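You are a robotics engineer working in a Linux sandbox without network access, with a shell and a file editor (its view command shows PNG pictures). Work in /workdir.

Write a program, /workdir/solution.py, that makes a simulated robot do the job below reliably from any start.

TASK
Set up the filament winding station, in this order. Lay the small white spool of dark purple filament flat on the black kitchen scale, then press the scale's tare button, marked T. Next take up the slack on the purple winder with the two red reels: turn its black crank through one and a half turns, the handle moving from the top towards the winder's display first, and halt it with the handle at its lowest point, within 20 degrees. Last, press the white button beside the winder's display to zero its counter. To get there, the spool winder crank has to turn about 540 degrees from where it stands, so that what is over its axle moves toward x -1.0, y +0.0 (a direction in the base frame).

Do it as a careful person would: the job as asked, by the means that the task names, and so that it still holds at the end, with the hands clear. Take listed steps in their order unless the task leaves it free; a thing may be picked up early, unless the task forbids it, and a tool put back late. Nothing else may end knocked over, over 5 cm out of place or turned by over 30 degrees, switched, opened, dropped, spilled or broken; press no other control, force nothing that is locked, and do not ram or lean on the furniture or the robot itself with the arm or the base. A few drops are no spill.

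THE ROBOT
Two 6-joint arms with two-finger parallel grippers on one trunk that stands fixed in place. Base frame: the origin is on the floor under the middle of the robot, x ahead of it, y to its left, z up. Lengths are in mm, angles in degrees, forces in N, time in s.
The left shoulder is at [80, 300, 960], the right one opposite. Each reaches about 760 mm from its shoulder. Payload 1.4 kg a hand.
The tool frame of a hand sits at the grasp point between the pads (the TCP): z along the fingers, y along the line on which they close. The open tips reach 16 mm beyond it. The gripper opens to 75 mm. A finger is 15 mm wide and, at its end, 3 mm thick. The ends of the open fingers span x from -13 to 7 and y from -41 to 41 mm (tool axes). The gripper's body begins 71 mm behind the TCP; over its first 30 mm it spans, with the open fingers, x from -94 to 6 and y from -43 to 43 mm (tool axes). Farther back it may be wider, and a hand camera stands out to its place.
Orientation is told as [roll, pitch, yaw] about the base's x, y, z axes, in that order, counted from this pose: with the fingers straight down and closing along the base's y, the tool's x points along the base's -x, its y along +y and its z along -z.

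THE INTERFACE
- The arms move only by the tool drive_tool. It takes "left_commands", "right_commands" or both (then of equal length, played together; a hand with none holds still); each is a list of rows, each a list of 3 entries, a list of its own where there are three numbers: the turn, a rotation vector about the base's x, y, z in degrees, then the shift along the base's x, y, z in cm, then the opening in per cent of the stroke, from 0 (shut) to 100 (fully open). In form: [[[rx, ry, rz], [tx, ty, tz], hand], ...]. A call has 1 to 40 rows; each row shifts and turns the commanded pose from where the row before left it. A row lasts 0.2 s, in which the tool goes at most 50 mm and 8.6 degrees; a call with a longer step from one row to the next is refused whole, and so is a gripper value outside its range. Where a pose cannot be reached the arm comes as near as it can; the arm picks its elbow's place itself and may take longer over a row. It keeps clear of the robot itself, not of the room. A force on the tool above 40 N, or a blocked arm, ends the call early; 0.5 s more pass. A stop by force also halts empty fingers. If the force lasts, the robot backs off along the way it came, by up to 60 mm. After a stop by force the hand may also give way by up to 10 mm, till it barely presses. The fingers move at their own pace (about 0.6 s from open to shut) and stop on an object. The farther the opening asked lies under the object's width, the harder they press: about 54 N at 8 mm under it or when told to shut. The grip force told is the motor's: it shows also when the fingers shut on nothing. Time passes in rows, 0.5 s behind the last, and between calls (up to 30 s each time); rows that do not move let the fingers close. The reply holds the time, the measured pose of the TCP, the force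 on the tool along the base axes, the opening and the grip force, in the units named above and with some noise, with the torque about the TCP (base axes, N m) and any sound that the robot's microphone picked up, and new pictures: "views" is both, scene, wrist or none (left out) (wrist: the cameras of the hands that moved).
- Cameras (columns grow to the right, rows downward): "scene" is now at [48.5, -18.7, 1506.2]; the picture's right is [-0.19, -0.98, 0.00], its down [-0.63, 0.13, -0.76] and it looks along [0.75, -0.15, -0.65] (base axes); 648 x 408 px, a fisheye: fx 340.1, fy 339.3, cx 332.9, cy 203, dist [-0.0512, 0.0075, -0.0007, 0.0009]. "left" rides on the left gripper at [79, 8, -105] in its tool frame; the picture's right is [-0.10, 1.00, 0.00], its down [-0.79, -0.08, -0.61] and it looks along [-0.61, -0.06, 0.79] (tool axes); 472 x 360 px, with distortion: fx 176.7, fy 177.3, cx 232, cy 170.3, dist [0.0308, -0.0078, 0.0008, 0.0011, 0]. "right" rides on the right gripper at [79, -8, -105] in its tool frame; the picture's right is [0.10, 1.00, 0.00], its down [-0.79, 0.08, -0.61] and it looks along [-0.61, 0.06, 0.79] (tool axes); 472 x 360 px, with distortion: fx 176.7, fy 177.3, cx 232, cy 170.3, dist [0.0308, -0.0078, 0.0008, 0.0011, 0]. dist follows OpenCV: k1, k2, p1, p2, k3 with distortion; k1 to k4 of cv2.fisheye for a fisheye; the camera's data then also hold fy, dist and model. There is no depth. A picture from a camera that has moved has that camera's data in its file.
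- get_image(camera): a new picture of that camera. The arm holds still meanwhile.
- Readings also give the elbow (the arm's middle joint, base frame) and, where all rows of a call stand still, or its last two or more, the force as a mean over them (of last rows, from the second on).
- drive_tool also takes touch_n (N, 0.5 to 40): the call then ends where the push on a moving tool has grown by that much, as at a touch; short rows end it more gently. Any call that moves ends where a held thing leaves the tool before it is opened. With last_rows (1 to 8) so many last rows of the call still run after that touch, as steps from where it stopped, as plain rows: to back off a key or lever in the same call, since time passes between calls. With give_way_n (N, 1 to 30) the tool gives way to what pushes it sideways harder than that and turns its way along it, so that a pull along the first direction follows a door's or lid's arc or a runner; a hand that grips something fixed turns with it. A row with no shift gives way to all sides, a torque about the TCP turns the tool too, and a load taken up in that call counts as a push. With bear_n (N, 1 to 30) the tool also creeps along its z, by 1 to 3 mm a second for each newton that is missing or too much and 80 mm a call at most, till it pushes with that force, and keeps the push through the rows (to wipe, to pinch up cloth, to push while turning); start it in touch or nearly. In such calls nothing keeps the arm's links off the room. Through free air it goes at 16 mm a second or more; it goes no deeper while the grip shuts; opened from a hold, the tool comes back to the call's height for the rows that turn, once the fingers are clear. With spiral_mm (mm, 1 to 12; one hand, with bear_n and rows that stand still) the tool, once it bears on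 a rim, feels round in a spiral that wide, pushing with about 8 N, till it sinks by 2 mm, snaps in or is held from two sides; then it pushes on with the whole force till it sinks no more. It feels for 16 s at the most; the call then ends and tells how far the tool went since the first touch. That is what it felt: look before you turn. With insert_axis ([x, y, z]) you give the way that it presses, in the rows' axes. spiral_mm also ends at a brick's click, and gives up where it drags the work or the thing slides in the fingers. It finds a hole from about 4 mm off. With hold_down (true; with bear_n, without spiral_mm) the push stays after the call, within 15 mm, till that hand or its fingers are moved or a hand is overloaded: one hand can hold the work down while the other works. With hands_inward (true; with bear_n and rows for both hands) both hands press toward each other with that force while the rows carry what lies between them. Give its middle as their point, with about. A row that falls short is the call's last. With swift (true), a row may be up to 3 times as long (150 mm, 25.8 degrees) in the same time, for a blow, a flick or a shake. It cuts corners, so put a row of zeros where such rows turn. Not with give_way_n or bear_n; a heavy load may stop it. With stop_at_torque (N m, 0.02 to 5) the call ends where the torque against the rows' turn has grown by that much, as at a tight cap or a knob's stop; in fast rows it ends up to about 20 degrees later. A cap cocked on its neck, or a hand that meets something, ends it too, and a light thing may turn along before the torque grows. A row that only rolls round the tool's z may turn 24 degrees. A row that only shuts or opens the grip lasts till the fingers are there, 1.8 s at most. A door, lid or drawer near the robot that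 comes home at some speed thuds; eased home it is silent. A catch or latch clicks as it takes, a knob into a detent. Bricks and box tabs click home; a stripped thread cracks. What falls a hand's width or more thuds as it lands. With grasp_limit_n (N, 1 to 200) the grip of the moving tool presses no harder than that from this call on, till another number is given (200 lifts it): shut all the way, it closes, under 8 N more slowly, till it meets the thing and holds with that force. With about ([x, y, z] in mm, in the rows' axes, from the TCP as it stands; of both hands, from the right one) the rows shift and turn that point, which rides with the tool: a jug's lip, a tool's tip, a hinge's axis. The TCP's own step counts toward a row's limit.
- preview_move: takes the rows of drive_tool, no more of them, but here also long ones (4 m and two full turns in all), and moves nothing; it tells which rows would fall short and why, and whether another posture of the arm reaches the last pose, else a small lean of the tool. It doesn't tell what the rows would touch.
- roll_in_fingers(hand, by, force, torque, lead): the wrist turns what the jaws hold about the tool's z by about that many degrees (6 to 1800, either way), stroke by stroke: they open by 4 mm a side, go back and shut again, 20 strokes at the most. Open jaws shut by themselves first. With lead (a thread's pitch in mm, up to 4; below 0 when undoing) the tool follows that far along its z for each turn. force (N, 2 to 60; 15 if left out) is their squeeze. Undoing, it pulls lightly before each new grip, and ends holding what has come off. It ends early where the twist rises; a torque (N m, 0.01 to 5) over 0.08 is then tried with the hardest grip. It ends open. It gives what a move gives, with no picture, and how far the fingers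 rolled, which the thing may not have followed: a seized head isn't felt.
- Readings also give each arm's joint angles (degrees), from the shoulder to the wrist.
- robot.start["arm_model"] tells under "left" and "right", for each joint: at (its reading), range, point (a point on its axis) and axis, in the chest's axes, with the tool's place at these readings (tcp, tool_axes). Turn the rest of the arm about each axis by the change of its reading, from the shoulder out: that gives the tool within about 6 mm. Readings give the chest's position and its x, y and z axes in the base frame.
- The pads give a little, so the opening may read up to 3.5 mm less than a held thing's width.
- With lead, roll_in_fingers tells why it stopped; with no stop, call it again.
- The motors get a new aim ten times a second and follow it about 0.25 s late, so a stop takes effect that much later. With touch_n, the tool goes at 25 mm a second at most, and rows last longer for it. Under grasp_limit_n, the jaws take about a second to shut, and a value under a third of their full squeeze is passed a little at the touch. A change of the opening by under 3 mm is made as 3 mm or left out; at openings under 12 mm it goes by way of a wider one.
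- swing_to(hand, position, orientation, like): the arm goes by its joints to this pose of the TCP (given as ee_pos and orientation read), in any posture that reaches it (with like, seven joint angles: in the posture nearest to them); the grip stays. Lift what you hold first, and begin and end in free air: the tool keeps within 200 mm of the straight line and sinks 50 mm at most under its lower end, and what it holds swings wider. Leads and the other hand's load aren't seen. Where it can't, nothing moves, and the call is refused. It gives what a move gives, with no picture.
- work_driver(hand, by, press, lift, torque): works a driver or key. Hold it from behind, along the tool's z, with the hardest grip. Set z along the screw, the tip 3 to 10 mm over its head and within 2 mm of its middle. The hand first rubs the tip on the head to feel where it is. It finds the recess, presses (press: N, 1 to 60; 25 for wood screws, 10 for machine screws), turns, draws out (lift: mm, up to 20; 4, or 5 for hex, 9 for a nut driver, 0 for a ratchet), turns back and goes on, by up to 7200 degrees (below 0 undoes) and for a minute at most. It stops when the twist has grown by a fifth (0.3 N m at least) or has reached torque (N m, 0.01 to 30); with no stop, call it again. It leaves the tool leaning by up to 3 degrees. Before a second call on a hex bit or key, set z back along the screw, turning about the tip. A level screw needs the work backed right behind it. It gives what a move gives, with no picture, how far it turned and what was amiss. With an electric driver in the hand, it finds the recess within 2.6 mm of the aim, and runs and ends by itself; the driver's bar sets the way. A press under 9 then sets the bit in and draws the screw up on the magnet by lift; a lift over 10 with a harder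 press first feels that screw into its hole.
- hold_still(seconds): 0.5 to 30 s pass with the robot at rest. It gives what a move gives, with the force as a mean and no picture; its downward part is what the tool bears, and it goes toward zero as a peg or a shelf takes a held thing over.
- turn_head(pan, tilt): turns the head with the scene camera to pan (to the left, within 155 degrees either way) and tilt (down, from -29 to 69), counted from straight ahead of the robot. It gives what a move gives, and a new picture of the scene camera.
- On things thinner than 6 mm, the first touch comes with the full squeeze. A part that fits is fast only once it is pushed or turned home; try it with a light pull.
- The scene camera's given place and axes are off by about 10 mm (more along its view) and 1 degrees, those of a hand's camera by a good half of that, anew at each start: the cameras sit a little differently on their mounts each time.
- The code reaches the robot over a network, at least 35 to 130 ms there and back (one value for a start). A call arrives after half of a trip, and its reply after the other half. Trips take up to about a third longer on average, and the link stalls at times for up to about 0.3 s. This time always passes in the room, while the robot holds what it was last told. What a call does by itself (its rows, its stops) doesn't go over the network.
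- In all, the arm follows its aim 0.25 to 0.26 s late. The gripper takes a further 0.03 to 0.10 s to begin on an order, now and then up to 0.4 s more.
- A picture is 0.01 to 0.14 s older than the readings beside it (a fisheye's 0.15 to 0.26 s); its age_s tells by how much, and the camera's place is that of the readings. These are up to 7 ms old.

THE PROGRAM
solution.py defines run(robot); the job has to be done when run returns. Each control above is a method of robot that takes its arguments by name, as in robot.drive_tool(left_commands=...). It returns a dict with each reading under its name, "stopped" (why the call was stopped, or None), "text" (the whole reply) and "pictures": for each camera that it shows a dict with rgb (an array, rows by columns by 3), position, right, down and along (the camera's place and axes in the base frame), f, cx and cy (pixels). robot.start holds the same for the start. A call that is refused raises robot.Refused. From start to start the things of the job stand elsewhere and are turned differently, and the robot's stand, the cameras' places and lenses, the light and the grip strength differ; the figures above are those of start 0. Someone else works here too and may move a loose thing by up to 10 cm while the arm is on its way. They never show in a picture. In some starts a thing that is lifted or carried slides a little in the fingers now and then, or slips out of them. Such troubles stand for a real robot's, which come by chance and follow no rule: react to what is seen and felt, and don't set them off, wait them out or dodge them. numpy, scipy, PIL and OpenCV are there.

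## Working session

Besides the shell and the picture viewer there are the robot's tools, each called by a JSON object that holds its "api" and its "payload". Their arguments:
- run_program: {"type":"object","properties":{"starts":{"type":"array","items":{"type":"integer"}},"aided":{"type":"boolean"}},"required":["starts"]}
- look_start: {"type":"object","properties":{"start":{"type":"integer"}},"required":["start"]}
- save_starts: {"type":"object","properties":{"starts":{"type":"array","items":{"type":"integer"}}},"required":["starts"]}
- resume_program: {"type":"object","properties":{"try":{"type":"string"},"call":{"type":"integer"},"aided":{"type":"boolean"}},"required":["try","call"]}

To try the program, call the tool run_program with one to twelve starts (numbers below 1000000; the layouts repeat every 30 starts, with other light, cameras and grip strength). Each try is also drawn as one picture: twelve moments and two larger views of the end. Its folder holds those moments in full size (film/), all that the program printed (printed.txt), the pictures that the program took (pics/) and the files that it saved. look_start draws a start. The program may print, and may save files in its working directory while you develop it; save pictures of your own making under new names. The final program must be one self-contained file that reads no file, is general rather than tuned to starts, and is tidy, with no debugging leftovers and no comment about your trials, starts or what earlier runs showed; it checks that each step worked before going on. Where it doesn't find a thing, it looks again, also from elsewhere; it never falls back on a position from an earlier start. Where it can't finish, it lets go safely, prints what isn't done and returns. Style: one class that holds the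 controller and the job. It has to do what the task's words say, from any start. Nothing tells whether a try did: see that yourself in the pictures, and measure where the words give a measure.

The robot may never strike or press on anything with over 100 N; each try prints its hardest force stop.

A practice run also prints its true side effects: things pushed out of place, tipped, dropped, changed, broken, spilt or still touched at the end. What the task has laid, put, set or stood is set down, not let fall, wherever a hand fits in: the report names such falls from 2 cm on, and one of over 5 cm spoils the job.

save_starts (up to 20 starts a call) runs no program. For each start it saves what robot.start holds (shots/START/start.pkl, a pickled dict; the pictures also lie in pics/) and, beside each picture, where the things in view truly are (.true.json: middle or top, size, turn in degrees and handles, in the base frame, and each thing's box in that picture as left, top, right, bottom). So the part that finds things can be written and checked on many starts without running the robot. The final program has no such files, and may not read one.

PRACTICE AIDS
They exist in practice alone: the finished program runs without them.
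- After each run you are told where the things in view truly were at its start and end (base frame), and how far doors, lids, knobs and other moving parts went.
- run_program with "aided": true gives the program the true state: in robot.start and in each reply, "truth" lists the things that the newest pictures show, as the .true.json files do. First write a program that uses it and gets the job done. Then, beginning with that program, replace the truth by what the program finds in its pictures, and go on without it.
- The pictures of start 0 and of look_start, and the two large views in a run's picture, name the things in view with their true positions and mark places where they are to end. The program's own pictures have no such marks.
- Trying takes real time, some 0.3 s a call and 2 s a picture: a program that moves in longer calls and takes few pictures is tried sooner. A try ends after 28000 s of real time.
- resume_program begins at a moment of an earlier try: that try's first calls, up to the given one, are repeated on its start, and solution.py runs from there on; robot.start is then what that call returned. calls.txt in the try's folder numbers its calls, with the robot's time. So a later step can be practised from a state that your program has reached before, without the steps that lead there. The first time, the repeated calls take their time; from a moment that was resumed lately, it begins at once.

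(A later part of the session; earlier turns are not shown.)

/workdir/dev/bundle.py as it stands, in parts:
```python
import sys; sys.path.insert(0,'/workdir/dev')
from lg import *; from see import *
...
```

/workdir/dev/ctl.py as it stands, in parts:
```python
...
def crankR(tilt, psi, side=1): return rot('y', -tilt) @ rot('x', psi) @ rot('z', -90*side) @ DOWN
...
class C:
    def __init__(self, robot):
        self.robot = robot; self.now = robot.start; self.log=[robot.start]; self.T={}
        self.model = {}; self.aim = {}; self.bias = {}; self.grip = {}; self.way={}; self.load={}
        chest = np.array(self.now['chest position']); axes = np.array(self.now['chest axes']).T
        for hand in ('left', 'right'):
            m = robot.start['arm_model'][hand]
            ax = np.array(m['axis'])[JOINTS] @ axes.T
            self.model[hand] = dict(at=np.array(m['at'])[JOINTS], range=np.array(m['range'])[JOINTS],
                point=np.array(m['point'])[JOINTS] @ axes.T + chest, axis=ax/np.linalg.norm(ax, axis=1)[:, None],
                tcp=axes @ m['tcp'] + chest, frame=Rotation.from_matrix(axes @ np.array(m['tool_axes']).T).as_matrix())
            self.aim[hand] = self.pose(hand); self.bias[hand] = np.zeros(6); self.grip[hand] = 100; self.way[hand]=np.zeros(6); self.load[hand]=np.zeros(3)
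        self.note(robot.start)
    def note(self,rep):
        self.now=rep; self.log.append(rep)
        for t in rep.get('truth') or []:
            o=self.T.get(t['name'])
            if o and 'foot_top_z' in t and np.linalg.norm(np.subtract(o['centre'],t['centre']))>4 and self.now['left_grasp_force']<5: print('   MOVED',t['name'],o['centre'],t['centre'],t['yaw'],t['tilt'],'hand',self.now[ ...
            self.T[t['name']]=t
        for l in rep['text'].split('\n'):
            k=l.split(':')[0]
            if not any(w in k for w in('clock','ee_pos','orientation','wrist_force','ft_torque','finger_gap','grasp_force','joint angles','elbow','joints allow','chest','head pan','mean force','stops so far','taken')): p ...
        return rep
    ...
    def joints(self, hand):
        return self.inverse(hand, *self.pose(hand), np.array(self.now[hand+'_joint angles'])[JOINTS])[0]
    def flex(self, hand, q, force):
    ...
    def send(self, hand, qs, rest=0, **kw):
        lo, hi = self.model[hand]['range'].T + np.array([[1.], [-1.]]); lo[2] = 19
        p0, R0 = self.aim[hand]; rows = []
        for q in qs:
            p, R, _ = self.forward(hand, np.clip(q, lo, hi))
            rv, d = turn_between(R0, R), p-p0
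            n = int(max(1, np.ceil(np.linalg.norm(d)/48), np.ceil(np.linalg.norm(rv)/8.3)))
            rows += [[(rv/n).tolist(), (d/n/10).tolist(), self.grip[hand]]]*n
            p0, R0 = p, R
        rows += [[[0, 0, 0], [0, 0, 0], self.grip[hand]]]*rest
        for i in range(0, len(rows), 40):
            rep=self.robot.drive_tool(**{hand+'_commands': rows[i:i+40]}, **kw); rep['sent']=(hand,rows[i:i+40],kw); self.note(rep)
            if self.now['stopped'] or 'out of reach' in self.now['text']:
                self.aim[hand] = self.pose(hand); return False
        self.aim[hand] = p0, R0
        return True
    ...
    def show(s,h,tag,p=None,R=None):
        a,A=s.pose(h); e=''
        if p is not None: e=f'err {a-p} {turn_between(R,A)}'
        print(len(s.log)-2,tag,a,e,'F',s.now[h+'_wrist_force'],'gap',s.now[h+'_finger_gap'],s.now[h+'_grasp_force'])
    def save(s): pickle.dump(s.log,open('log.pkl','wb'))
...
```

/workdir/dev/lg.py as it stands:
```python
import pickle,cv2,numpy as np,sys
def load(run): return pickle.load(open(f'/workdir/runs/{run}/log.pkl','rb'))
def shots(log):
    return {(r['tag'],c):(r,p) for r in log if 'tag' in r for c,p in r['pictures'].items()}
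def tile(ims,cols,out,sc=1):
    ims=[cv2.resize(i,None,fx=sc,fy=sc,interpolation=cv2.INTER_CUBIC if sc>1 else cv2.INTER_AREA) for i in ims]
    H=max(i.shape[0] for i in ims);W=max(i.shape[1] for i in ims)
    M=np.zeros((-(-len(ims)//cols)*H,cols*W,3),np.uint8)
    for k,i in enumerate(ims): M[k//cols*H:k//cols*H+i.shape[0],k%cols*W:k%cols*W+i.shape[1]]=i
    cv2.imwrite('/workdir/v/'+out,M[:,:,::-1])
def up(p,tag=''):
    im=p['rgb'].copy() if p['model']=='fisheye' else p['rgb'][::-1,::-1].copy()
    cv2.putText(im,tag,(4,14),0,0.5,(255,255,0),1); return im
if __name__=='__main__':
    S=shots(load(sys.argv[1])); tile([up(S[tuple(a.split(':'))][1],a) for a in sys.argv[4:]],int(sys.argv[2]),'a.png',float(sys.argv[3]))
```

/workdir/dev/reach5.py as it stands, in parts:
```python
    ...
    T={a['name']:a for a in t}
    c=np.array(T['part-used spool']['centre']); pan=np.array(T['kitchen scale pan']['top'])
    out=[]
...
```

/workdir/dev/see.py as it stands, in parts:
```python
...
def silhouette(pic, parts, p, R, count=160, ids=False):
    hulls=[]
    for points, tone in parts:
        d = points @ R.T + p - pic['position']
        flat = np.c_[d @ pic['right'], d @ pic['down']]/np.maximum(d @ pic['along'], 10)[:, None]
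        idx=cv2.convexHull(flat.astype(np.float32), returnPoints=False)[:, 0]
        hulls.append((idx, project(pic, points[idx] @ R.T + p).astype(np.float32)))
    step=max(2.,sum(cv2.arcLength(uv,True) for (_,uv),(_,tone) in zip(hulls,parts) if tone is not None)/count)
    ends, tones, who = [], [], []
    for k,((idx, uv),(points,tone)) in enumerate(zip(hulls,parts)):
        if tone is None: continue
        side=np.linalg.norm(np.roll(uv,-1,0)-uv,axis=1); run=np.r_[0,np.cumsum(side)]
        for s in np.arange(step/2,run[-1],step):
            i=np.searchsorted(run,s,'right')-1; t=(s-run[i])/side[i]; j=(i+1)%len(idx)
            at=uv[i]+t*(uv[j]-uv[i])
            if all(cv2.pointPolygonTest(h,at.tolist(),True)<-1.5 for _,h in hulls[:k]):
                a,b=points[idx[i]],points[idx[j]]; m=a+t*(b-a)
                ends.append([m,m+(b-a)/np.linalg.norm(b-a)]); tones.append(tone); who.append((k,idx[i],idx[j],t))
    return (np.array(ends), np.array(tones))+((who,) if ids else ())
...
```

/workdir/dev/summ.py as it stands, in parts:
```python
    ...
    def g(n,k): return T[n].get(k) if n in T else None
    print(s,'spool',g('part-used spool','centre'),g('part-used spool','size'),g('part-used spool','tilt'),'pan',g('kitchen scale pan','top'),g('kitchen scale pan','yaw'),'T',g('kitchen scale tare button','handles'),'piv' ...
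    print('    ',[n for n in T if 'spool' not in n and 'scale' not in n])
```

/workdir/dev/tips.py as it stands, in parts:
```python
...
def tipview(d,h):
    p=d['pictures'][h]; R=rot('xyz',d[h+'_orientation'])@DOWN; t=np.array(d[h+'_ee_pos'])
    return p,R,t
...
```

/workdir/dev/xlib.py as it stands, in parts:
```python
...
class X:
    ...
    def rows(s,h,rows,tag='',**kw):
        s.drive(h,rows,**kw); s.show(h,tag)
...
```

View /workdir/v/a.png

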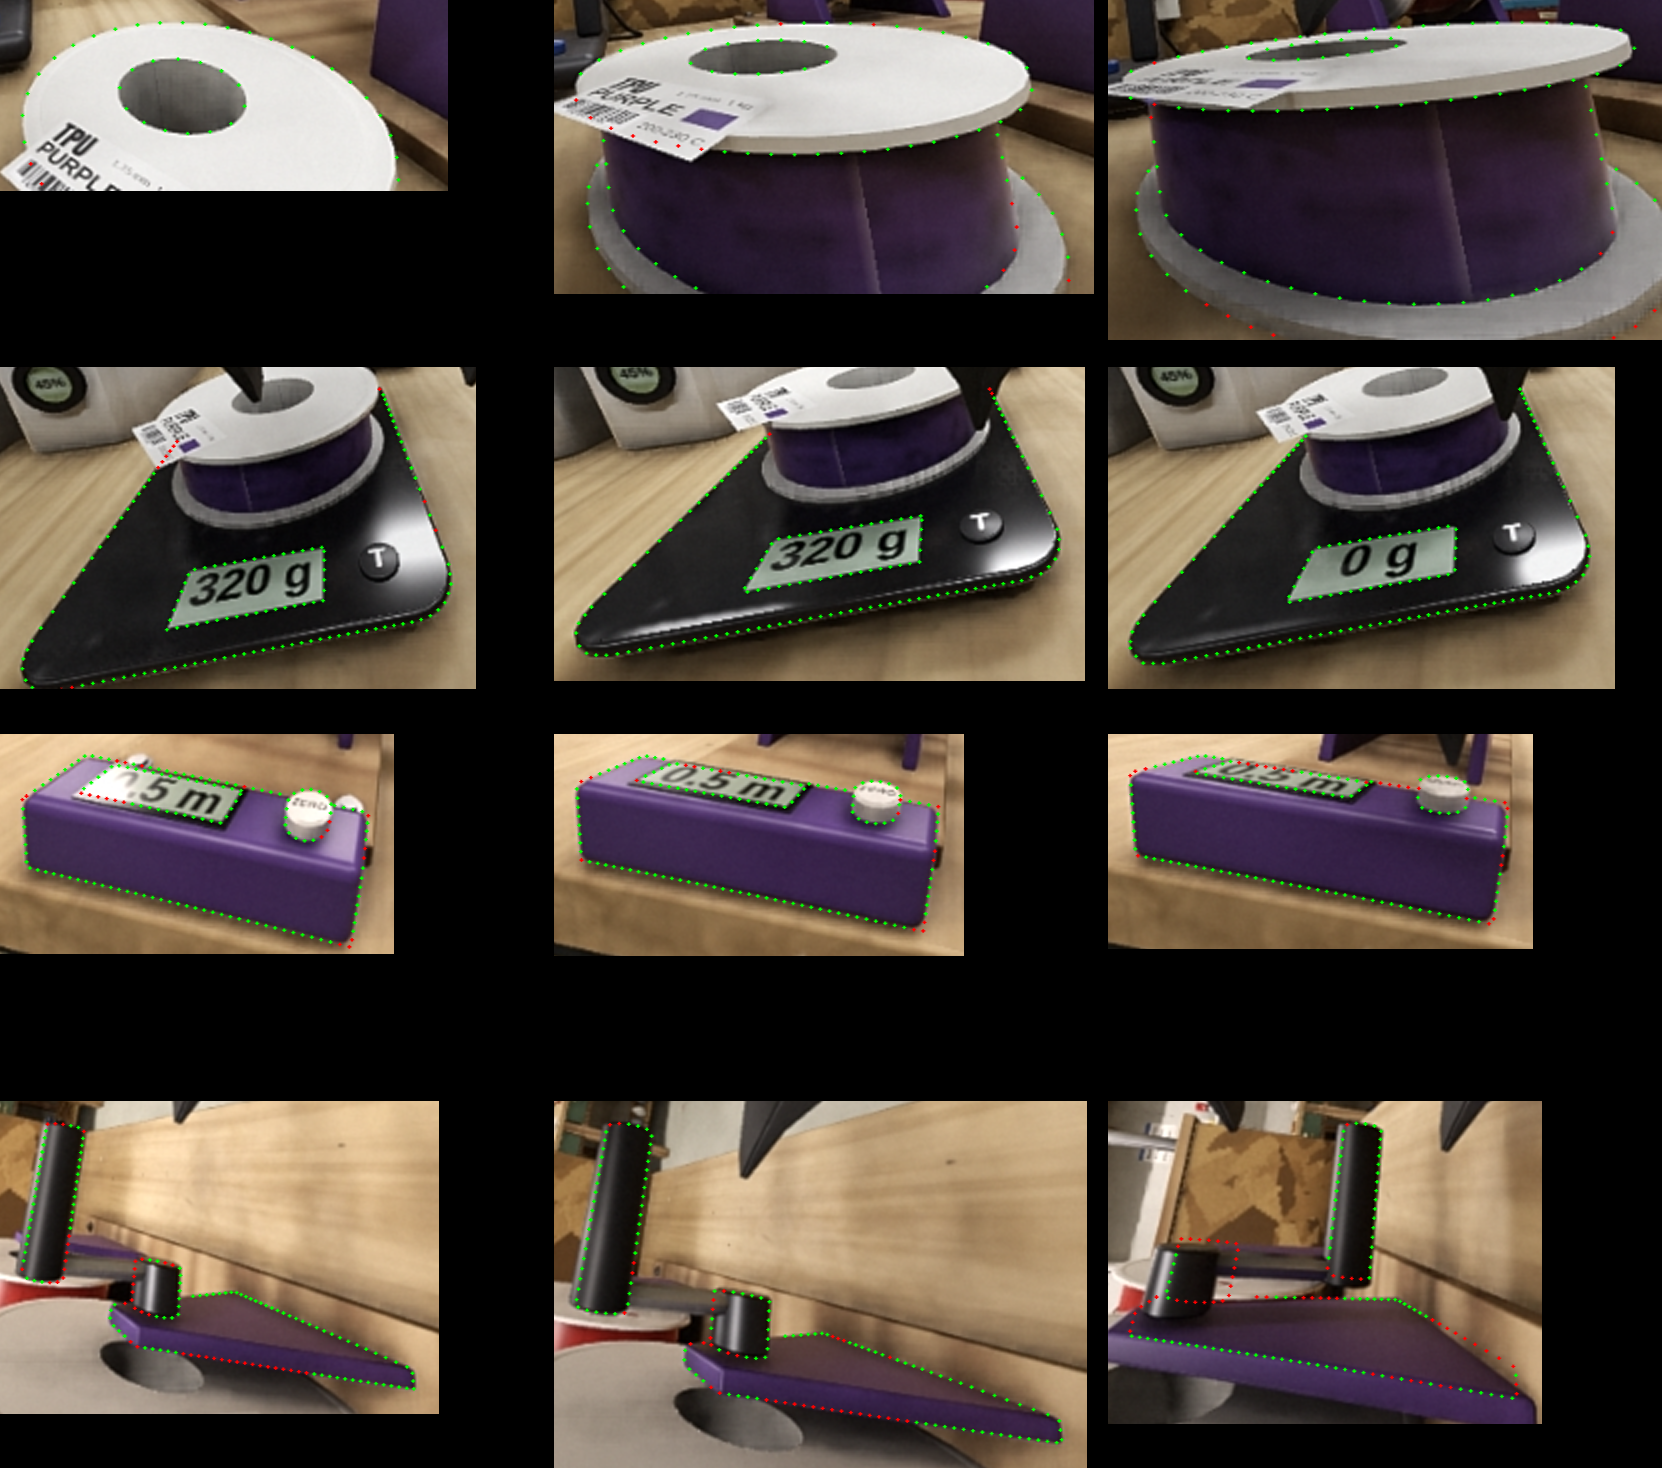

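```bash
cd /workdir; cat > dev/job.py <<'E'
"""Sets up the filament winding station: spool on the scale, tare, crank, zero.

Things are found by fitting the outlines of their parts to pictures: roughly with the
head camera, then exactly with the camera of the hand that is about to touch them.
Lengths are in mm, angles in degrees and forces in N.
"""
import cv2
import numpy as np
from numpy.linalg import norm
from scipy.spatial.transform import Rotation
from scipy.stats import qmc

AHEAD, LEFT, UP = np.eye(3)
RED, GREEN, BLUE = np.eye(3)
GREY = np.ones(3) / 3
DOWN = np.diag([-1.0, 1.0, -1.0])
SIDE = {'left': 1, 'right': -1}

JOINTS = [0, 1, 3, 4, 5, 6]
STIFFNESS = np.array([80.0, 80.0, 80.0, 10.0, 10.0, 10.0])  # N m per radian
FRICTION = np.array([0.2, 0.65, 0.6, 0.45, 0.37, 0.3])  # lag of a moving joint
FINGERTIP = np.array([6.0, 0.0, 16.0])  # lowest point of the leaning, shut fingers

BENCH_HEIGHT = 860
SPOOL_HEIGHT, SPOOL_WEIGHT = 42, 3.1
SPOOL_GRIP = np.array([0.0, 47.0, -9.0])  # between hole and rim, from the top's middle
TARE_BUTTON = np.array([-104.0, -55.0, 3.0])  # from the middle of the pan
CRANK_AXLE = np.array([148.0, -25.0, 86.0])  # from the top of the zero button
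CRANK_RADIUS, CRANK_GOAL = 70, 540
HANDLE_GRIP, HANDLE_DEPTH = -50, 10  # along the axle; into the fingers


def rot(axes, angles):
    return Rotation.from_euler(axes, angles, degrees=True).as_matrix()


def spin(vector):
    return Rotation.from_rotvec(vector, degrees=True).as_matrix()


def turn_between(a, b):
    return Rotation.from_matrix(b @ a.T).as_rotvec(degrees=True)


def lean(a, b):
    """The shortest turn that takes the direction a to the direction b."""
    return Rotation.align_vectors([b], [a])[0].as_matrix()


def pointing(tilt, heading=0):
    """Fingers closing level, tilted forward from straight down."""
    return rot('yz', [-tilt, heading]) @ DOWN


def slab(xs, ys, zs, corner=0):
    arc = np.radians(np.linspace(0, 90, 5))
    return np.array([(x - sx * corner * (1 - np.cos(a)), y - sy * corner * (1 - np.sin(a)), z)
                     for x, sx in zip(xs, (-1, 1)) for y, sy in zip(ys, (-1, 1))
                     for a in arc for z in zs])


def disc(radius, zs):
    return np.array([(radius * np.cos(a), radius * np.sin(a), z)
                     for a in np.radians(np.arange(0, 360, 7.5)) for z in zs])


def wheel(radius, ys):
    return disc(radius, ys)[:, [0, 2, 1]]


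def finger(side, gap):
    """A finger as its own hand's camera sees it, in tool axes."""
    outline = [(1, 2.2), (0, 0.3), (-5, -0.5), (-17, -0.5), (-17, 16.2), (0, 4)]
    return np.array([(4 + 0.79 * a, side * (gap / 2 + y), 13.5 + 0.613 * a) for a, y in outline])


def handle_place(angle):
    return rot('y', -angle) @ UP * CRANK_RADIUS


def handle(angle):
    return [(wheel(11, (-2, -81)) + handle_place(angle), -GREY)]


# A shape is a list of convex parts, nearest first: their corners, and the colour in which
# they are lighter than what surrounds them (negative: darker; None: it only hides others).
SPOOL = [(disc(26, [0]), -GREY), (disc(70, (0, -3)), (GREEN + BLUE) / 2),
         (disc(62, (-3, -39)), -GREEN), (disc(70, (-39, -42)), BLUE)]
SCALE = [(slab((-117, -91.5), (-30.5, 30.5), [0]), GREEN),
         (slab((-128, 92), (-85, 85), (-1.5, -5), 19), -RED)]
LOADED_SCALE = [(disc(72, (0, 44)), None)] + SCALE
COUNTER = [(disc(9.7, (0, -8.5)), GREEN), (slab((-10, 9), (34.5, 101), [-8]), GREEN),
           (slab((-18, 13), (-26, 119), (-9, -43), 3), -GREEN)]
STAND = [(wheel(13, (-11, 12)), -GREY),
         (np.vstack([slab((-60, 60), (15, 24), [-116]), slab((-15, 15), (15, 24), [20])]), -GREEN),
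         (wheel(100, (33, 36)), BLUE)]


def project(pic, points):
    d = points - pic['position']
    x, y, z = d @ pic['right'], d @ pic['down'], d @ pic['along']
    k = pic['dist']
    if pic['model'] == 'fisheye':
        r = np.hypot(x, y) + 1e-9
        t = np.arctan2(r, z)
        s = t * np.polyval([k[3], k[2], k[1], k[0], 1], t * t) / r
        u, v = x * s, y * s
    else:
        z = np.maximum(z, np.hypot(x, y) / 2 + 1e-9)
        x, y = x / z, y / z
        r2 = x * x + y * y
        s = np.polyval([k[4], k[1], k[0], 1], r2)
        u = x * s + 2 * k[2] * x * y + k[3] * (r2 + 2 * x * x)
        v = y * s + 2 * k[3] * x * y + k[2] * (r2 + 2 * y * y)
    return np.stack([pic['f'] * u + pic['cx'], pic['fy'] * v + pic['cy']], -1).astype(np.float32)


def moved(pic, turn, old, new):
    """The picture with its camera turned about the point old, which goes to new."""
    axes = {name: turn @ pic[name] for name in ('right', 'down', 'along')}
    return {**pic, **axes, 'position': turn @ (pic['position'] - old) + new}


def smooth(pic, sigma):
    image = cv2.GaussianBlur(pic['rgb'].astype(np.float32), (0, 0), sigma)
    if 'hidden' in pic:
        image[pic['hidden']] = np.nan
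    return image


def sample(image, pixels):
    return cv2.remap(image, pixels.astype(np.float32), None, cv2.INTER_LINEAR,
                     borderValue=(np.nan,) * 3)


def contrast(image, pixels, normals, colours, gap):
    inner, outer = sample(image, pixels + gap * normals), sample(image, pixels - gap * normals)
    return ((inner - outer) / (inner + outer + 20) * colours).sum(-1)


def outline(pic, shape, p, R, count):
    """About count short pieces of the shape's visible outline, and their colours."""
    hulls = []
    for corners, colour in shape:
        d = corners @ R.T + p - pic['position']
        flat = np.c_[d @ pic['right'], d @ pic['down']] / np.maximum(d @ pic['along'], 10)[:, None]
        rim = corners[cv2.convexHull(flat.astype(np.float32), returnPoints=False)[:, 0]]
        hulls.append((rim, project(pic, rim @ R.T + p), colour))
    step = max(2, sum(cv2.arcLength(uv, True) for _, uv, c in hulls if c is not None) / count)
    pieces, colours = [], []
    for k, (rim, uv, colour) in enumerate(hulls):
        if colour is None:
            continue
        sides = np.roll(rim, -1, 0) - rim
        run = np.r_[0, np.cumsum(norm(np.roll(uv, -1, 0) - uv, axis=1))]
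        places = np.interp(np.arange(step / 2, run[-1], step), run, np.arange(len(run)))
        side = sides[places.astype(int)]
        points = rim[places.astype(int)] + side * (places % 1)[:, None]
        for point, way, pixel in zip(points, side, project(pic, points @ R.T + p).tolist()):
            if all(cv2.pointPolygonTest(h, pixel, True) < -1.5 for _, h, _ in hulls[:k]):
                pieces.append((point, point + way / norm(way)))
                colours.append(colour)
    return np.reshape(pieces, (-1, 2, 3)), np.reshape(colours, (-1, 3))


def edges(pic, pieces, p, R, changes):
    """Pixels and inward normals of the pieces, for each small change of the pose."""
    turns = (R @ spin(changes[:, 3:])).transpose(0, 2, 1)
    uv = project(pic, pieces.reshape(-1, 3) @ turns + (p + changes[:, None, :3]))
    way = uv[:, 1::2] - uv[:, ::2]
    return uv[:, ::2], way[..., ::-1] * [-1, 1] / (norm(way, axis=-1, keepdims=True) + 1e-9)


def edge_offsets(image, pixels, normals, colours, reach):
    """How far along each normal the picture's edge lies, and how clear it is."""
    ts = np.arange(-reach - 0.5, reach + 0.6, 0.5)
    c = np.nan_to_num(contrast(image, pixels + ts[:, None, None] * normals, normals, colours, 1))
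    peak = (c[1:-1] >= c[:-2]) & (c[1:-1] > c[2:])
    merit = peak * np.tanh(c[1:-1] / 0.12) * np.exp(-(ts[1:-1, None] / reach) ** 2)
    k = merit.argmax(0) + 1
    before, top, after = (c[k + j, np.arange(len(k))] for j in (-1, 0, 1))
    offsets = ts[k] + np.clip((after - before) / (2 * top - before - after + 1e-9), -1, 1) / 4
    return offsets, (merit.max(0) > 0) * np.tanh(top / 0.08) ** 2


def refine(pic, image, shape, p, R, spread, change):
    """Pulls the outline onto the picture's edges; also gives the share that fits."""
    for k, reach in enumerate((8, 8, 6, 6, 4, 4, 3, 3, 2, 2)):
        if k % 4 == 0:
            pieces, colours = outline(pic, shape, p + change[:3], R @ spin(change[3:]), 200)
            if len(pieces) < 10:
                return change, 0
        uv, n = edges(pic, pieces, p, R, change + np.vstack([np.zeros(6), 0.1 * np.eye(6)]))
        slope = ((uv[1:] - uv[0]) * n[0]).sum(-1).T / 0.1
        offsets, clear = edge_offsets(image, uv[0], n[0], colours, reach)
        step = np.zeros(6)
        for _ in range(3):
            weights = clear / (1 + (4 * (offsets - slope @ step) / reach) ** 2) * (1.5 / reach) ** 2
            step = np.linalg.solve(slope.T * weights @ slope + np.diag(4 / spread ** 2),
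                                   slope.T * weights @ offsets - 4 * change / spread ** 2)
        change = change + step
    seen = np.isfinite(contrast(image, uv[:1], n[:1], colours, 2)).sum()
    fitting = clear @ np.exp(-(offsets - slope @ step) ** 2 / 2)
    return change, fitting / max(seen, 0.6 * len(pieces))


def match(pic, shape, p, R, spread, tries=4096):
    """The shape's pose within spread (shift, then turn) of p and R, and the share that fits."""
    spread = np.array(spread, float)
    pieces, colours = outline(pic, shape, p, R, 90)
    if len(pieces) < 10:
        return p, R, 0
    changes = (2 * qmc.Sobol(6, seed=0).random(tries) - 1) * spread
    uv, normals = edges(pic, pieces, p, R, changes)
    scores = np.nansum(np.tanh(contrast(smooth(pic, 2.5), uv, normals, colours, 3.2) / 0.12), 1)
    image, fits = smooth(pic, 0.6), []
    for _ in range(8):
        k = scores.argmax()
        scores[norm(uv - uv[k], axis=-1).mean(1) < 4] -= 1000
        fits.append(refine(pic, image, shape, p, R, spread, changes[k]))
    change, share = max(fits, key=lambda fit: fit[1])
    return p + change[:3], R @ spin(change[3:]), share


class Station:
    """The controller of the soft arms, their sight, and the job."""

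    def __init__(self, robot):
        self.robot, self.now = robot, robot.start
        self.arm, self.aim, self.camera = {}, {}, {}
        self.opening = dict.fromkeys(SIDE, 100)
        self.load = dict.fromkeys(SIDE, 0.0)
        self.sag = {hand: np.zeros(6) for hand in SIDE}
        self.way = {hand: np.zeros(6) for hand in SIDE}
        self.skew = {hand: np.eye(3) for hand in SIDE}
        self.mount = {hand: np.zeros(3) for hand in SIDE}
        self.album = {hand: [] for hand in SIDE}
        chest, axes = np.array(self.now['chest position']), np.array(self.now['chest axes'])
        for hand in SIDE:
            model = robot.start['arm_model'][hand]
            arm = {key: np.array(model[key])[JOINTS] for key in ('at', 'range', 'point', 'axis')}
            arm['point'] = arm['point'] @ axes + chest
            arm['axis'] = arm['axis'] @ axes / norm(arm['axis'], axis=1)[:, None]
            arm['tcp'] = model['tcp'] @ axes + chest
            arm['frame'] = Rotation.from_matrix((model['tool_axes'] @ axes).T).as_matrix()
            arm['range'] = arm['range'] + np.array([1.0, -1.0])
            arm['range'][2, 0] = 19
            self.arm[hand] = arm
            p, R = self.aim[hand] = self.reading(hand)
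            self.camera[hand] = moved(robot.start['pictures'][hand], R.T, p, 0)

    # The arms

    def reading(self, hand):
        return np.array(self.now[hand + '_ee_pos']), rot('xyz', self.now[hand + '_orientation']) @ DOWN

    def pose(self, hand):
        """The reading, less the error of its orientation that the hand's camera has shown."""
        p, R = self.reading(hand)
        return p, self.skew[hand].T @ R

    def gap(self, hand):
        return self.now[hand + '_finger_gap']

    def forward(self, hand, q):
        arm = self.arm[hand]
        R, shift, points, axes = np.eye(3), np.zeros(3), [], []
        for point, axis, turn in zip(arm['point'], arm['axis'],
                                     spin(arm['axis'] * (q - arm['at'])[:, None])):
            points.append(R @ point + shift)
            axes.append(R @ axis)
            shift = shift + R @ (point - turn @ point)
            R = R @ turn
        p = R @ arm['tcp'] + shift
        return p, R @ arm['frame'], np.c_[np.cross(axes, p - np.array(points)), axes].T

    def inverse(self, hand, p, R, q):
        """The joint angles near q that come closest to the pose, and how far they miss it."""
        weights = np.array([1, 1, 1, 200, 200, 200])
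        for _ in range(60):
            at, frame, jacobian = self.forward(hand, q)
            miss = weights * np.r_[p - at, np.radians(turn_between(frame, self.skew[hand] @ R))]
            if norm(miss) < 0.03:
                break
            jacobian = jacobian * weights[:, None]
            step = np.degrees(np.linalg.solve(jacobian.T @ jacobian + 25 * np.eye(6), jacobian.T @ miss))
            q = np.clip(q + step * min(1, 15 / np.abs(step).max()), *self.arm[hand]['range'].T)
        return q, norm(miss)

    def joints(self, hand):
        return self.inverse(hand, *self.pose(hand), np.array(self.now[hand + '_joint angles'])[JOINTS])[0]

    def least_tilt(self, hand, p, least, elbow):
        """The least forward tilt at which the hand reaches p with the elbow still bent."""
        q = np.array([0.0, 40, 60, 40, 90, 0])
        for tilt in range(least, 85):
            q, miss = self.inverse(hand, p, pointing(tilt), q)
            if miss < 1 and q[2] > elbow and q[3] < 84:
                return tilt
        raise RuntimeError(f'{p.round()} is out of reach')

    def drive(self, hand, postures, rest=0):
        """Commands these joint angles in turn; False if the arm was stopped."""
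        (p0, R0), rows = self.aim[hand], []
        for q in postures:
            p, R, _ = self.forward(hand, np.clip(q, *self.arm[hand]['range'].T))
            turn, shift = turn_between(R0, R), p - p0
            n = int(max(norm(shift) / 48, norm(turn) / 8.3)) + 1
            rows += [[(turn / n).tolist(), (shift / n / 10).tolist(), self.opening[hand]]] * n
            p0, R0 = p, R
        rows += [[[0, 0, 0], [0, 0, 0], self.opening[hand]]] * rest
        for i in range(0, len(rows), 40):
            self.now = self.robot.drive_tool(**{hand + '_commands': rows[i:i + 40]})
            if self.now['stopped'] or 'out of reach' in self.now['text']:
                self.aim[hand] = self.reading(hand)
                return not self.now['stopped']
        self.aim[hand] = p0, R0
        return True

    def follow(self, hand, poses, pushes=None):
        """Leads the soft joints by their friction, their sag and what they bear or push.

        Without pushes the hand is taken to be in free air, and the sag is learnt.
        """
        q = start = self.joints(hand)
        way, postures = self.way[hand], []
        for i, (p, R) in enumerate(poses):
            last, q = q, self.inverse(hand, p, R, q)[0]
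            way = np.clip(way + (q - last) / 0.1, -1, 1)
            force = self.load[hand] * UP + (0 if pushes is None else pushes[i])
            flex = np.degrees(force @ self.forward(hand, q)[2][:3] / 1000 / STIFFNESS)
            postures.append(q + FRICTION * way + flex + self.sag[hand])
        free = self.drive(hand, postures)
        got = self.joints(hand)
        self.way[hand] = np.where(np.abs(got - start) > 0.12, way, self.way[hand])
        if free and pushes is None:
            self.sag[hand] = np.clip(self.sag[hand] + 0.5 * np.clip(q - got, -1, 1), -3, 3)
        return free

    def line(self, hand, p, R, step):
        p0, R0 = self.pose(hand)
        turn = turn_between(R0, R)
        n = int(max(1, norm(p - p0) / step, norm(turn) / 6)) + 1
        return [(p0 + (p - p0) * s, spin(turn * s) @ R0) for s in np.arange(1, n + 1) / n]

    def move(self, hand, p, R, step=25, within=np.inf):
        """Goes straight through free air."""
        for _ in range(3):
            if not self.follow(hand, self.line(hand, p, R, step)):
                raise RuntimeError(f'the {hand} arm was stopped: {self.now["stopped"]}')
            if norm(self.pose(hand)[0] - p) < within:
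                break

    def ease(self, hand, p, R, step=6):
        """Goes straight and slowly to where the hand may touch something."""
        poses = self.line(hand, p, R, step)
        return self.follow(hand, poses, np.zeros((len(poses), 3)))

    def fingers(self, hand, opening):
        if opening != self.opening[hand]:
            self.opening[hand] = opening
            self.drive(hand, [], rest=5)

    def park(self, hand):
        """Lifts the empty hand and takes it back out of the head camera's view."""
        side, (p, R) = SIDE[hand], self.pose(hand)
        rest = np.array([320.0, 500 * side, 985])
        if norm(p - rest) > 30:
            if p[2] < 960:
                self.move(hand, p + [-0.3 * (975 - p[2]), 0, 975 - p[2]], R)
            if p[0] > 450:
                self.move(hand, np.array([430, p[1], 1000]), pointing(30))
            self.opening[hand] = 100
            self.move(hand, rest, pointing(5, 37 * side))

    # Sight

    def survey(self, shape, height, name):
        """Finds a thing of that height on the bench with the head camera."""
        for hand in SIDE:
            self.park(hand)
        for pan, tilt in ((0, 45), (20, 42), (-20, 42), (0, 55)):
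            pic = self.robot.turn_head(pan=pan, tilt=tilt)['pictures']['scene']
            middle = rot('z', pan) @ [650, 0, BENCH_HEIGHT + height]
            spread = (220, 450, 1, 0.1, 0.1, 0.1 if shape is SPOOL else 25)
            p, R, share = match(pic, shape, middle, np.eye(3), spread, 16384)
            if share > 0.55:
                return p, R
        raise RuntimeError(f'the {name} is nowhere to be seen')

    def picture(self, hand):
        """A picture of the hand's camera, placed by the fingertips that it shows."""
        pic = self.robot.get_image(camera=hand)['pictures'][hand]
        camera = self.camera[hand]
        if self.gap(hand) > 73:
            self.album[hand].append(pic['rgb'])
            tips = [(finger(side, 75), -GREY) for side in (1, -1)]
            mean = {**camera, 'rgb': np.mean(self.album[hand], 0)}
            shift, _, share = match(mean, tips, np.zeros(3), np.eye(3), (12, 12, 12, 0.1, 0.1, 0.1), 512)
            if share > 0.35:
                self.mount[hand] = shift
        hidden = np.zeros(pic['rgb'].shape[:2], np.uint8)
        for side in (1, -1):
            tip = project(camera, finger(side, self.gap(hand)) + self.mount[hand])
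            tip[3:5] += 3 * (tip[3:5] - tip[0])
            cv2.fillConvexPoly(hidden, tip.round().astype(np.int32), 1)
        p, R = self.pose(hand)
        pic = moved(pic, self.skew[hand].T, p, p - R @ self.mount[hand])
        return {**pic, 'hand': hand, 'hidden': cv2.dilate(hidden, np.ones((5, 5))) > 0}

    def find(self, pic, shape, p, R, shift, turn):
        """The thing's pose in a hand's picture, or None if it is not near where it should be."""
        p, R, share = match(pic, shape, p, R, np.r_[np.ones(3) * shift, np.ones(3) * turn])
        return (p, R) if share > 0.5 else None

    def align(self, pic, shape, p, R, shift, turn):
        """Finds a thing whose orientation R is known, and corrects the hand's by it.

        Gives the thing's place and the corrected picture, or None.
        """
        found = self.find(pic, shape, p, R, shift, turn)
        if found is None:
            return None
        hand, error = pic['hand'], found[1] @ R.T
        tcp = self.pose(hand)[0]
        self.skew[hand] = self.skew[hand] @ error
        return tcp + error.T @ (found[0] - tcp), moved(pic, error.T, tcp, tcp)

    # The spool

    def view_scale(self, shape):
        """Brings the left hand before the scale and measures where its pan is."""
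        for _ in range(3):
            if self.pan is None:
                self.pan, self.scale_axes = self.survey(SCALE, 18, 'scale')
            self.opening['left'] = 100
            self.move('left', self.pan + [-135, -35, 105], pointing(30))
            found = self.align(self.picture('left'), shape, self.pan, self.scale_axes, 35, 7)
            if found:
                self.pan, pic = found
                return pic
            self.pan = None
        raise RuntimeError('the hand camera does not find the scale')

    def grip_spool(self, top):
        """Takes the spool between hole and rim. Gives the hand's tilt, or None if it missed."""
        hand = 'left'
        self.move(hand, top + [-110, 35, 85], pointing(32))
        found = self.find(self.picture(hand), SPOOL, top, np.eye(3), 40, (8, 8, 0.1))
        for _ in range(3):
            if found is None:
                return None
            top = found[0]
            over_pan = self.pan + SPOOL_GRIP + UP * (SPOOL_HEIGHT + 40)
            tilt = max(self.least_tilt(hand, over_pan, 38, 32),
                       self.least_tilt(hand, top + SPOOL_GRIP, 38, 29))
            self.move(hand, top + SPOOL_GRIP + [-10, 0, 45], pointing(tilt))
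            found = self.find(self.picture(hand), SPOOL, *found, 15, (4, 4, 0.1))
            if found and norm(found[0] - top) < 15:
                break
        else:
            return None
        top, slope = found[0], lean(UP, found[1] @ UP)
        grip, R = top + slope @ SPOOL_GRIP, slope @ pointing(tilt)
        self.move(hand, grip + UP * 28, R, 10)
        self.ease(hand, grip, R)
        self.fingers(hand, 0)
        return tilt if 40 < self.gap(hand) < 58 else None

    def carry_spool(self, top, found):
        """The hand's pose that brings the spool, as last seen in it, level and to top."""
        p, R = self.pose('left')
        level = lean(found[1] @ UP, UP)
        return top + level @ (p - found[0]), level @ R

    def held_spool(self):
        p = self.pose('left')[0]
        found = self.find(self.picture('left'), SPOOL, p - SPOOL_GRIP, np.eye(3), 15, (12, 12, 0.1))
        return found or (p - SPOOL_GRIP, np.eye(3))

    def set_down(self, p, R):
        hand = 'left'
        self.ease(hand, p, R, 5)
        weight, self.load[hand] = self.load[hand], 0
        self.follow(hand, [(p - 2 * UP, R)] * 3, np.outer((0.6, 0.3, 0), weight * UP))
        self.release_spool()

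    def release_spool(self):
        self.load['left'] = 0
        self.fingers('left', 100)
        p, R = self.pose('left')
        self.move('left', p + [-5, 0, 40], R, 8)
        self.move('left', p + [-60, 0, 85], R)

    def lay_spool(self):
        hand = 'left'
        self.pan = None
        top = self.survey(SPOOL, SPOOL_HEIGHT, 'spool')[0]
        self.view_scale(SCALE)
        for _ in range(6):
            if top is None:
                top = self.survey(SPOOL, SPOOL_HEIGHT, 'spool')[0]
            tilt, top = self.grip_spool(top), None
            if tilt is None:
                self.release_spool()
                continue
            self.load[hand] = SPOOL_WEIGHT
            p, R = self.pose(hand)
            goal = self.pan + UP * SPOOL_HEIGHT
            self.move(hand, p + [-2.5 * max(0, tilt - 42), 0, 36], R, 8)
            found = self.held_spool()
            self.move(hand, *self.carry_spool(np.r_[found[0][:2], goal[2] + 16], found), 8, 5)
            self.move(hand, *self.carry_spool(goal + UP * 16, self.held_spool()), 15)
            self.set_down(*self.carry_spool(goal, self.held_spool()))
            pic = self.view_scale(LOADED_SCALE)
            goal = self.pan + UP * SPOOL_HEIGHT
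            found = self.find(pic, SPOOL, goal, np.eye(3), 30, (8, 8, 0.1))
            if found and (np.abs(found[0] - goal) < (20, 15, 6)).all():
                return
        raise RuntimeError('the spool could not be brought onto the pan')

    # The buttons

    def press(self, hand, shape, origin, axes, button, tilt):
        """Presses the button of a thing with the shut fingers; True if it clicked."""
        R = pointing(tilt)
        self.fingers(hand, 0)
        self.move(hand, origin + axes @ button + UP * 32 - R @ FINGERTIP, R)
        found = self.align(self.picture(hand), shape, origin, axes, 12, 3)
        if found is None:
            return False
        target = found[0] + axes @ button - R @ FINGERTIP
        self.move(hand, target + UP * 12, R, 8)
        self.ease(hand, target - UP * 2, R, 4)
        clicked = 'click' in self.now['text']
        for force in (2, 4, 6, 8, 10):
            done = clicked
            free = self.follow(hand, [(target - UP * 2, R)] * 2, [-force * UP] * 2)
            clicked |= 'click' in self.now['text']
            if done or not free:
                break
        self.follow(hand, [(target, R)] * 2, np.outer((0.5, 0), -force * UP))
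        self.ease(hand, target + UP * 35, R, 12)
        return clicked

    def tare(self):
        for _ in range(4):
            clicked = self.press('left', LOADED_SCALE, self.pan, self.scale_axes, TARE_BUTTON, 32)
            self.view_scale(LOADED_SCALE)
            if clicked:
                return
        raise RuntimeError('the tare button does not answer')

    def view_counter(self):
        self.opening['right'] = 100
        self.move('right', self.button + [-25, 15, 85], pointing(42))
        found = self.align(self.picture('right'), COUNTER, self.button, self.winder_axes, 35, 7)
        if found is None:
            raise RuntimeError('the hand camera does not find the counter')
        self.button, pic = found
        return pic

    def zero(self):
        self.view_counter()
        for _ in range(4):
            clicked = self.press('right', COUNTER, self.button, self.winder_axes, np.zeros(3), 42)
            self.view_counter()
            if clicked:
                return
        raise RuntimeError('the zero button does not answer')

    # The crank

    def view_crank(self, angle):
        """Looks at the crank from the side; gives its angle, taken to be near the given one."""
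        hand, axes = 'right', self.winder_axes
        self.move(hand, self.axle + axes @ [-150, -150, 65], axes @ pointing(50, 45))
        found = self.align(self.picture(hand), handle(angle) + STAND, self.axle, axes, 35, 7)
        if found is None:
            raise RuntimeError('the hand camera does not find the crank')
        self.axle, pic = found
        _, R, share = match(pic, handle(angle), self.axle, axes, (1, 1, 1, 0.1, 40, 0.1), 128)
        return angle - turn_between(np.eye(3), axes.T @ R)[1]

    def crank_pose(self, angle, tilt, back=0):
        """The hand on the handle, its fingers closing across it and its camera off the stand."""
        R = self.winder_axes @ rot('zxy', [-90, 22, -tilt]) @ DOWN
        p = self.axle + self.winder_axes @ (handle_place(angle) + HANDLE_GRIP * LEFT)
        return p + R[:, 2] * (HANDLE_DEPTH - back), R

    def held_angle(self, near):
        p, R = self.pose('right')
        x, _, z = (p - R[:, 2] * HANDLE_DEPTH - self.axle) @ self.winder_axes
        return near + (np.degrees(np.arctan2(-x, z)) - near + 180) % 360 - 180

    def stroke(self, angle):
        """How far the next stroke turns, and the hand's tilt at its beginning."""
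        span = np.clip(CRANK_GOAL - angle, -38, 38)
        middle = np.radians(angle + span / 2)
        return span, 76 - 15 * np.sin(middle) + 8 * np.cos(middle) - span / 2

    def turn_crank(self, angle):
        """Turns the crank to its goal in strokes, in each of which the hand turns with it."""
        hand, axes, force = 'right', self.winder_axes, 1.5
        tilt = self.stroke(angle)[1]
        self.move(hand, *self.crank_pose(angle, tilt, 110))
        self.move(hand, *self.crank_pose(angle, tilt, 55))
        found = self.align(self.picture(hand), handle(angle) + STAND, self.axle, axes, 12, 3)
        if found:
            self.axle = found[0]
        self.move(hand, *self.crank_pose(angle, tilt), 12, 4)
        for _ in range(24):
            span, first = self.stroke(angle)
            if first != tilt:
                swing = [self.crank_pose(angle, t) for t in np.linspace(tilt, first, 8)[1:]]
                self.follow(hand, swing)
            self.fingers(hand, 0)
            if not 15 < self.gap(hand) < 30:
                break
            turns = np.linspace(0, span, 7)[1:]
            pushes = [axes @ handle_place(angle + t + 90) * np.sign(span) * force / CRANK_RADIUS
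                      for t in turns]
            free = self.follow(hand, [self.crank_pose(angle + t, first + t) for t in turns], pushes)
            goal, angle, tilt = angle + span, self.held_angle(angle + span), first + span
            force = np.clip(force + 0.06 * (goal - angle) * np.sign(span), 0, 6)
            self.opening[hand] = 70
            self.follow(hand, [self.pose(hand)] * 2, np.zeros((2, 3)))
            if not free or abs(CRANK_GOAL - angle) < 4:
                break
        self.fingers(hand, 100)
        p, R = self.pose(hand)
        self.move(hand, p - R[:, 2] * 90 + UP * 10, R)
        return angle

    def wind(self):
        self.button, self.winder_axes = self.survey(COUNTER, 44, 'winder')
        self.axle = self.button + self.winder_axes @ CRANK_AXLE
        angle = self.view_crank(0)
        for _ in range(5):
            angle = self.view_crank(self.turn_crank(angle))
            if abs(CRANK_GOAL - angle) < 9:
                return
        raise RuntimeError(f'the crank stands at {angle:.0f} degrees')

    def work(self):
        steps = [('lay the spool on the scale', self.lay_spool), ('tare the scale', self.tare),
                 ('turn the crank', self.wind), ('zero the counter', self.zero)]
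        try:
            while steps:
                steps[0][1]()
                print('Done:', steps.pop(0)[0])
        except (RuntimeError, self.robot.Refused) as trouble:
            print(f'Stopped, as {trouble}. Not done:', '; '.join(name for name, _ in steps))
        for hand in SIDE:
            self.park(hand)


def run(robot):
    Station(robot).work()
E
cat > dev/wrap.py <<'E'
import sys,pickle,time,inspect,traceback; sys.path.insert(0,'/workdir/dev')
import numpy as np, job
np.set_printoptions(precision=1,suppress=True,linewidth=200)
NAMES={id(getattr(job,n)):n for n in('SPOOL','SCALE','LOADED_SCALE','COUNTER')}
def where(): return '/'.join(f.function for f in inspect.stack(0)[::-1] if f.filename.endswith('job.py') and f.function not in('run','work','drive','follow','find','align','picture'))
class Proxy:
    def __init__(s,robot): s.r=robot; s.start=robot.start; s.Refused=robot.Refused; s.log=[robot.start]; s.T={}; s.fits=[]; s.see(robot.start)
    def see(s,rep):
        for t in rep.get('truth') or []:
            o=s.T.get(t['name'])
            if o and t['name'] in('part-used spool','kitchen scale') and (np.linalg.norm(np.subtract(o['centre'],t['centre']))>3): print('   TRUTH',t['name'],o['centre'],'->',t['centre'],t['yaw'],t['tilt'])
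            s.T[t['name']]=t
        rep['T']=dict(s.T)
        for l in rep['text'].split('\n'):
            k=l.split(':')[0]
            if not any(w in k for w in('clock','ee_pos','orientation','wrist_force','ft_torque','finger_gap','grasp_force','joint angles','elbow','joints allow','chest','head pan','mean force','stops so far','taken')): print('   >>',l)
    def __getattr__(s,name):
        def call(**kw):
            rep=getattr(s.r,name)(**kw); rep['call']=(name,kw); rep['where']=where(); s.log.append(rep); s.see(rep); return rep
        return call
def run(robot,setup=None):
    P=Proxy(robot); m0=job.match; f0=job.Station.follow; g0=job.Station.fingers
    def match(pic,shape,p,R,spread,*a,**k):
        out=m0(pic,shape,p,R,spread,*a,**k); name=NAMES.get(id(shape),'tips' if not np.any(p) else 'crank' if len(shape)>1 else 'handle')
        print(f'{len(P.log)-1:3d}   FIT {name} {where()} q={out[2]:.2f}',out[0],'d',out[0]-p,'r',job.turn_between(R,out[1]),*(['true angle',P.T.get('spool winder crank',{}).get('now')] if name in('crank','handle') else []))
        if name!='tips': P.fits.append(dict(name=name,where=where(),call=len(P.log)-1,pic=pic,shape=shape,p=p,R=R,spread=spread,out=out,T=dict(P.T),tcp=S.pose(pic['hand']) if 'hand' in pic else None,skew=dict(S.skew),mount=dict(S.mount)))
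        return out
    def follow(s,hand,poses,pushes=None):
        ok=f0(s,hand,poses,pushes); p,R=s.pose(hand); P.log[-1]['goal']=(hand,poses[-1],None if pushes is None else pushes[-1])
        print(f'{len(P.log)-1:3d} {where()}',p,'err',p-poses[-1][0],job.turn_between(poses[-1][1],R),'F',s.now[hand+'_wrist_force'],'gap',s.gap(hand),'elbow',s.now[hand+'_joint angles'][3]); return ok
    def fingers(s,hand,o):
        n=len(P.log); g0(s,hand,o)
        if len(P.log)>n: print(f'{len(P.log)-1:3d} {where()}',s.pose(hand)[0],'gap',s.gap(hand),s.now[hand+'_grasp_force'])
    job.match=match; job.Station.follow=follow; job.Station.fingers=fingers
    S=job.Station(P)
    if setup: setup(S,P)
    try: S.work()
    except Exception: traceback.print_exc(file=sys.stdout)
    finally:
        job.match=m0; job.Station.follow=f0; job.Station.fingers=g0
        pickle.dump(P.log,open('log.pkl','wb')); pickle.dump(P.fits,open('fits.pkl','wb'))
E
cat > solution.py <<'E'
import sys; sys.path.insert(0,'/workdir/dev')
from wrap import run
E
cat > dev/t1.py <<'E'
import sys; sys.path.insert(0,'/workdir/dev')
from job import *; import job, pickle, time, ctl
from lg import load,shots
np.set_printoptions(precision=2,suppress=True)
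print(np.abs(pointing(30,20)-ctl.ori(20,30)).max(), np.abs(rot('zxy',[-90,22,-70])@DOWN-ctl.crankR(70,22)).max(), handle_place(90), lean(UP,UP))
class Rb: start=pickle.load(open('/workdir/shots/0/start.pkl','rb'))
S=Station(Rb); print(S.camera['left']['position'],S.camera['right']['position'], S.forward('left',S.joints('left'))[0],S.pose('left')[0])
for y,x in((-150,650),(-250,650),(-150,700)):
    print(S.inverse('right',np.array([x-150,y-150,1055.]),pointing(50,45),np.array([0,40,60,40,90,0.])))
pic=shots(load('009_start1'))[('scene0','scene')][1]
for sh,h in((SPOOL,42),(SCALE,18),(COUNTER,44)):
    t=time.time(); print(match(pic,sh,np.array([650,0,860.+h]),np.eye(3),(220,450,1,.1,.1,.1 if sh is SPOOL else 25),16384)[::2],time.time()-t)
E
python3 dev/t1.py
```

```text
1.1102230246251565e-16 2.220446049250313e-16 [-70.   0.   0.] [[1. 0. 0.]
 [0. 1. 0.]
 [0. 0. 1.]]
[  79.38    7.62 -104.9 ] [  80.28   -7.84 -104.4 ] [396.7 303.1 885.6] [396.7 303.1 885.6]
(array([-10.73,  14.6 ,  79.69,  51.84,  50.73, -43.32]), np.float64(0.0019168573128989902))
(array([-24.69,  25.98,  62.47,  69.07,  44.08, -60.05]), np.float64(0.0041777752072423985))
(array([ -9.47,  26.76,  63.09,  55.45,  51.44, -41.99]), np.float64(0.0007852943148285956))
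(array([692.7 ,   1.24, 902.08]), np.float64(0.7803717027745078)) 0.5789384841918945
(array([648.63, 214.56, 878.03]), np.float64(0.9185319733446343)) 0.5954749584197998
(array([ 519.93, -222.67,  903.95]), np.float64(0.7279740439393493)) 0.43738484382629395
```

```bash
cd /workdir; cat > dev/t2.py <<'E'
import sys; sys.path.insert(0,'/workdir/dev')
from job import *; import pickle
from lg import load,shots
np.set_printoptions(precision=2,suppress=True)
log=load('009_start1')
for i,r in enumerate(log):
    for h,pic in r['pictures'].items():
        if h=='scene' or not (i<60 or 76<i<86): continue
        p=np.array(r[h+'_ee_pos']); R=rot('xyz',r[h+'_orientation'])@DOWN
        c=moved(pic,R.T,p,0); print(i,r.get('tag'),h,c['position'],c['along']*100,c['right']*100,r['clock'],log[i-1]['clock'],pic.get('age_s'))
print(pic.keys()); print(log[8]['text'])
E
python3 dev/t2.py
```

```text
0 None right [  78.77   -6.92 -104.73] [-60.86   5.9   79.12] [ 9.62 99.53 -0.03] 0.0 200.3 0.094
0 None left [  79.26    7.98 -104.72] [-60.77  -6.12  79.19] [-9.9  99.51  0.08] 0.0 200.3 0.094
1 None right [  78.77   -6.92 -104.73] [-60.86   5.9   79.12] [ 9.62 99.53 -0.03] 0.0 0.0 0.094
1 None left [  79.26    7.98 -104.72] [-60.77  -6.12  79.19] [-9.9  99.51  0.08] 0.0 0.0 0.094
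9 spool0 left [  78.97    7.97 -104.88] [-60.94  -5.92  79.07] [-9.78 99.52 -0.1 ] 15.0 15.0 0.097
16 spool1 left [  79.11    7.7  -105.23] [-60.77  -6.21  79.17] [-9.83 99.52  0.25] 20.6 20.6 0.12
22 spool2 left [  78.97    8.11 -104.86] [-60.82  -6.21  79.13] [-9.81 99.52  0.27] 24.7 24.7 0.11
28 spool3 left [  79.11    8.4  -104.86] [-60.81  -6.17  79.14] [-9.81 99.53  0.23] 30.2 30.2 0.113
35 held left [  79.01    7.73 -104.82] [-60.83  -5.95  79.14] [-9.74 99.52 -0.  ] 39.0 39.0 0.112
38 held1 left [  79.03    7.85 -104.78] [-60.77  -6.07  79.19] [-9.82 99.51  0.1 ] 41.1 41.1 0.099
43 held2 left [  79.19    8.12 -105.02] [-60.8   -6.19  79.15] [-9.83 99.51  0.22] 45.4 45.4 0.122
47 down left [  79.08    7.95 -104.71] [-60.79  -6.11  79.17] [-9.78 99.51  0.16] 48.2 48.2 0.122
50 placed left [  79.27    8.17 -104.69] [-60.79  -6.12  79.17] [-9.79 99.52  0.17] 51.6 51.6 0.105
52 placed2 left [  78.94    7.99 -104.89] [-60.74  -6.16  79.2 ] [-9.83 99.51  0.19] 53.1 53.1 0.108
55 Topen left [  79.29    7.7  -104.87] [-60.71  -6.11  79.22] [-9.85 99.51  0.13] 54.8 54.8 0.092
57 T1 left [  79.15    7.94 -105.  ] [-60.75  -6.07  79.2 ] [-9.79 99.52  0.11] 56.7 56.7 0.098
59 T2 left [  79.12    7.81 -105.01] [-60.84  -6.08  79.13] [-9.82 99.51  0.09] 57.7 57.7 0.091
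80 crank0 right [  79.9    -7.85 -104.18] [-61.09   5.88  78.96] [ 9.66 99.53  0.06] 77.8 77.8 0.124
85 crank1 right [  79.86   -7.57 -103.88] [-61.04   5.82  79.  ] [ 9.62 99.54  0.1 ] 80.9 80.9 0.124
dict_keys(['position', 'right', 'down', 'along', 'f', 'cx', 'cy', 'fy', 'dist', 'model', 'age_s', 'rgb'])
clock: 15.0
left_ee_pos: [636.3, 39.3, 1005.6]
left_orientation: [0.0, -54.9, -0.1]
left_wrist_force: [-3.2, 3.4, -0.5]
left_ft_torque: [0.0, 0.07, -0.12]
left_finger_gap: 75.1
left_grasp_force: 0.0
left_joint angles: [29.2, 53.6, 0.0, 34.7, 40.4, 113.4, 17.8]
left_elbow: [262.8, 185.9, 1116.3]
right_ee_pos: [320.4, -501.5, 983.9]
right_orientation: [0.0, -5.2, -37.1]
right_wrist_force: [-3.3, 2.9, -0.8]
right_ft_torque: [-0.03, 0.01, -0.06]
right_finger_gap: 75.1
right_grasp_force: 0.1
right_joint angles: [-37.7, 17.5, 0.0, 82.7, 74.6, 89.9, -0.6]
right_elbow: [139.0, -361.1, 1212.0]
left joints allow a turn about the tool's z of: [140.0, -100.0]
chest position: [0.1, -0.2, 960.0]
chest axes: [[1.0, 0.0, 0.0], [0.0, 1.0, 0.0], [0.0, 0.0, 1.0]]
head pan, tilt: [0.0, 44.9]
```

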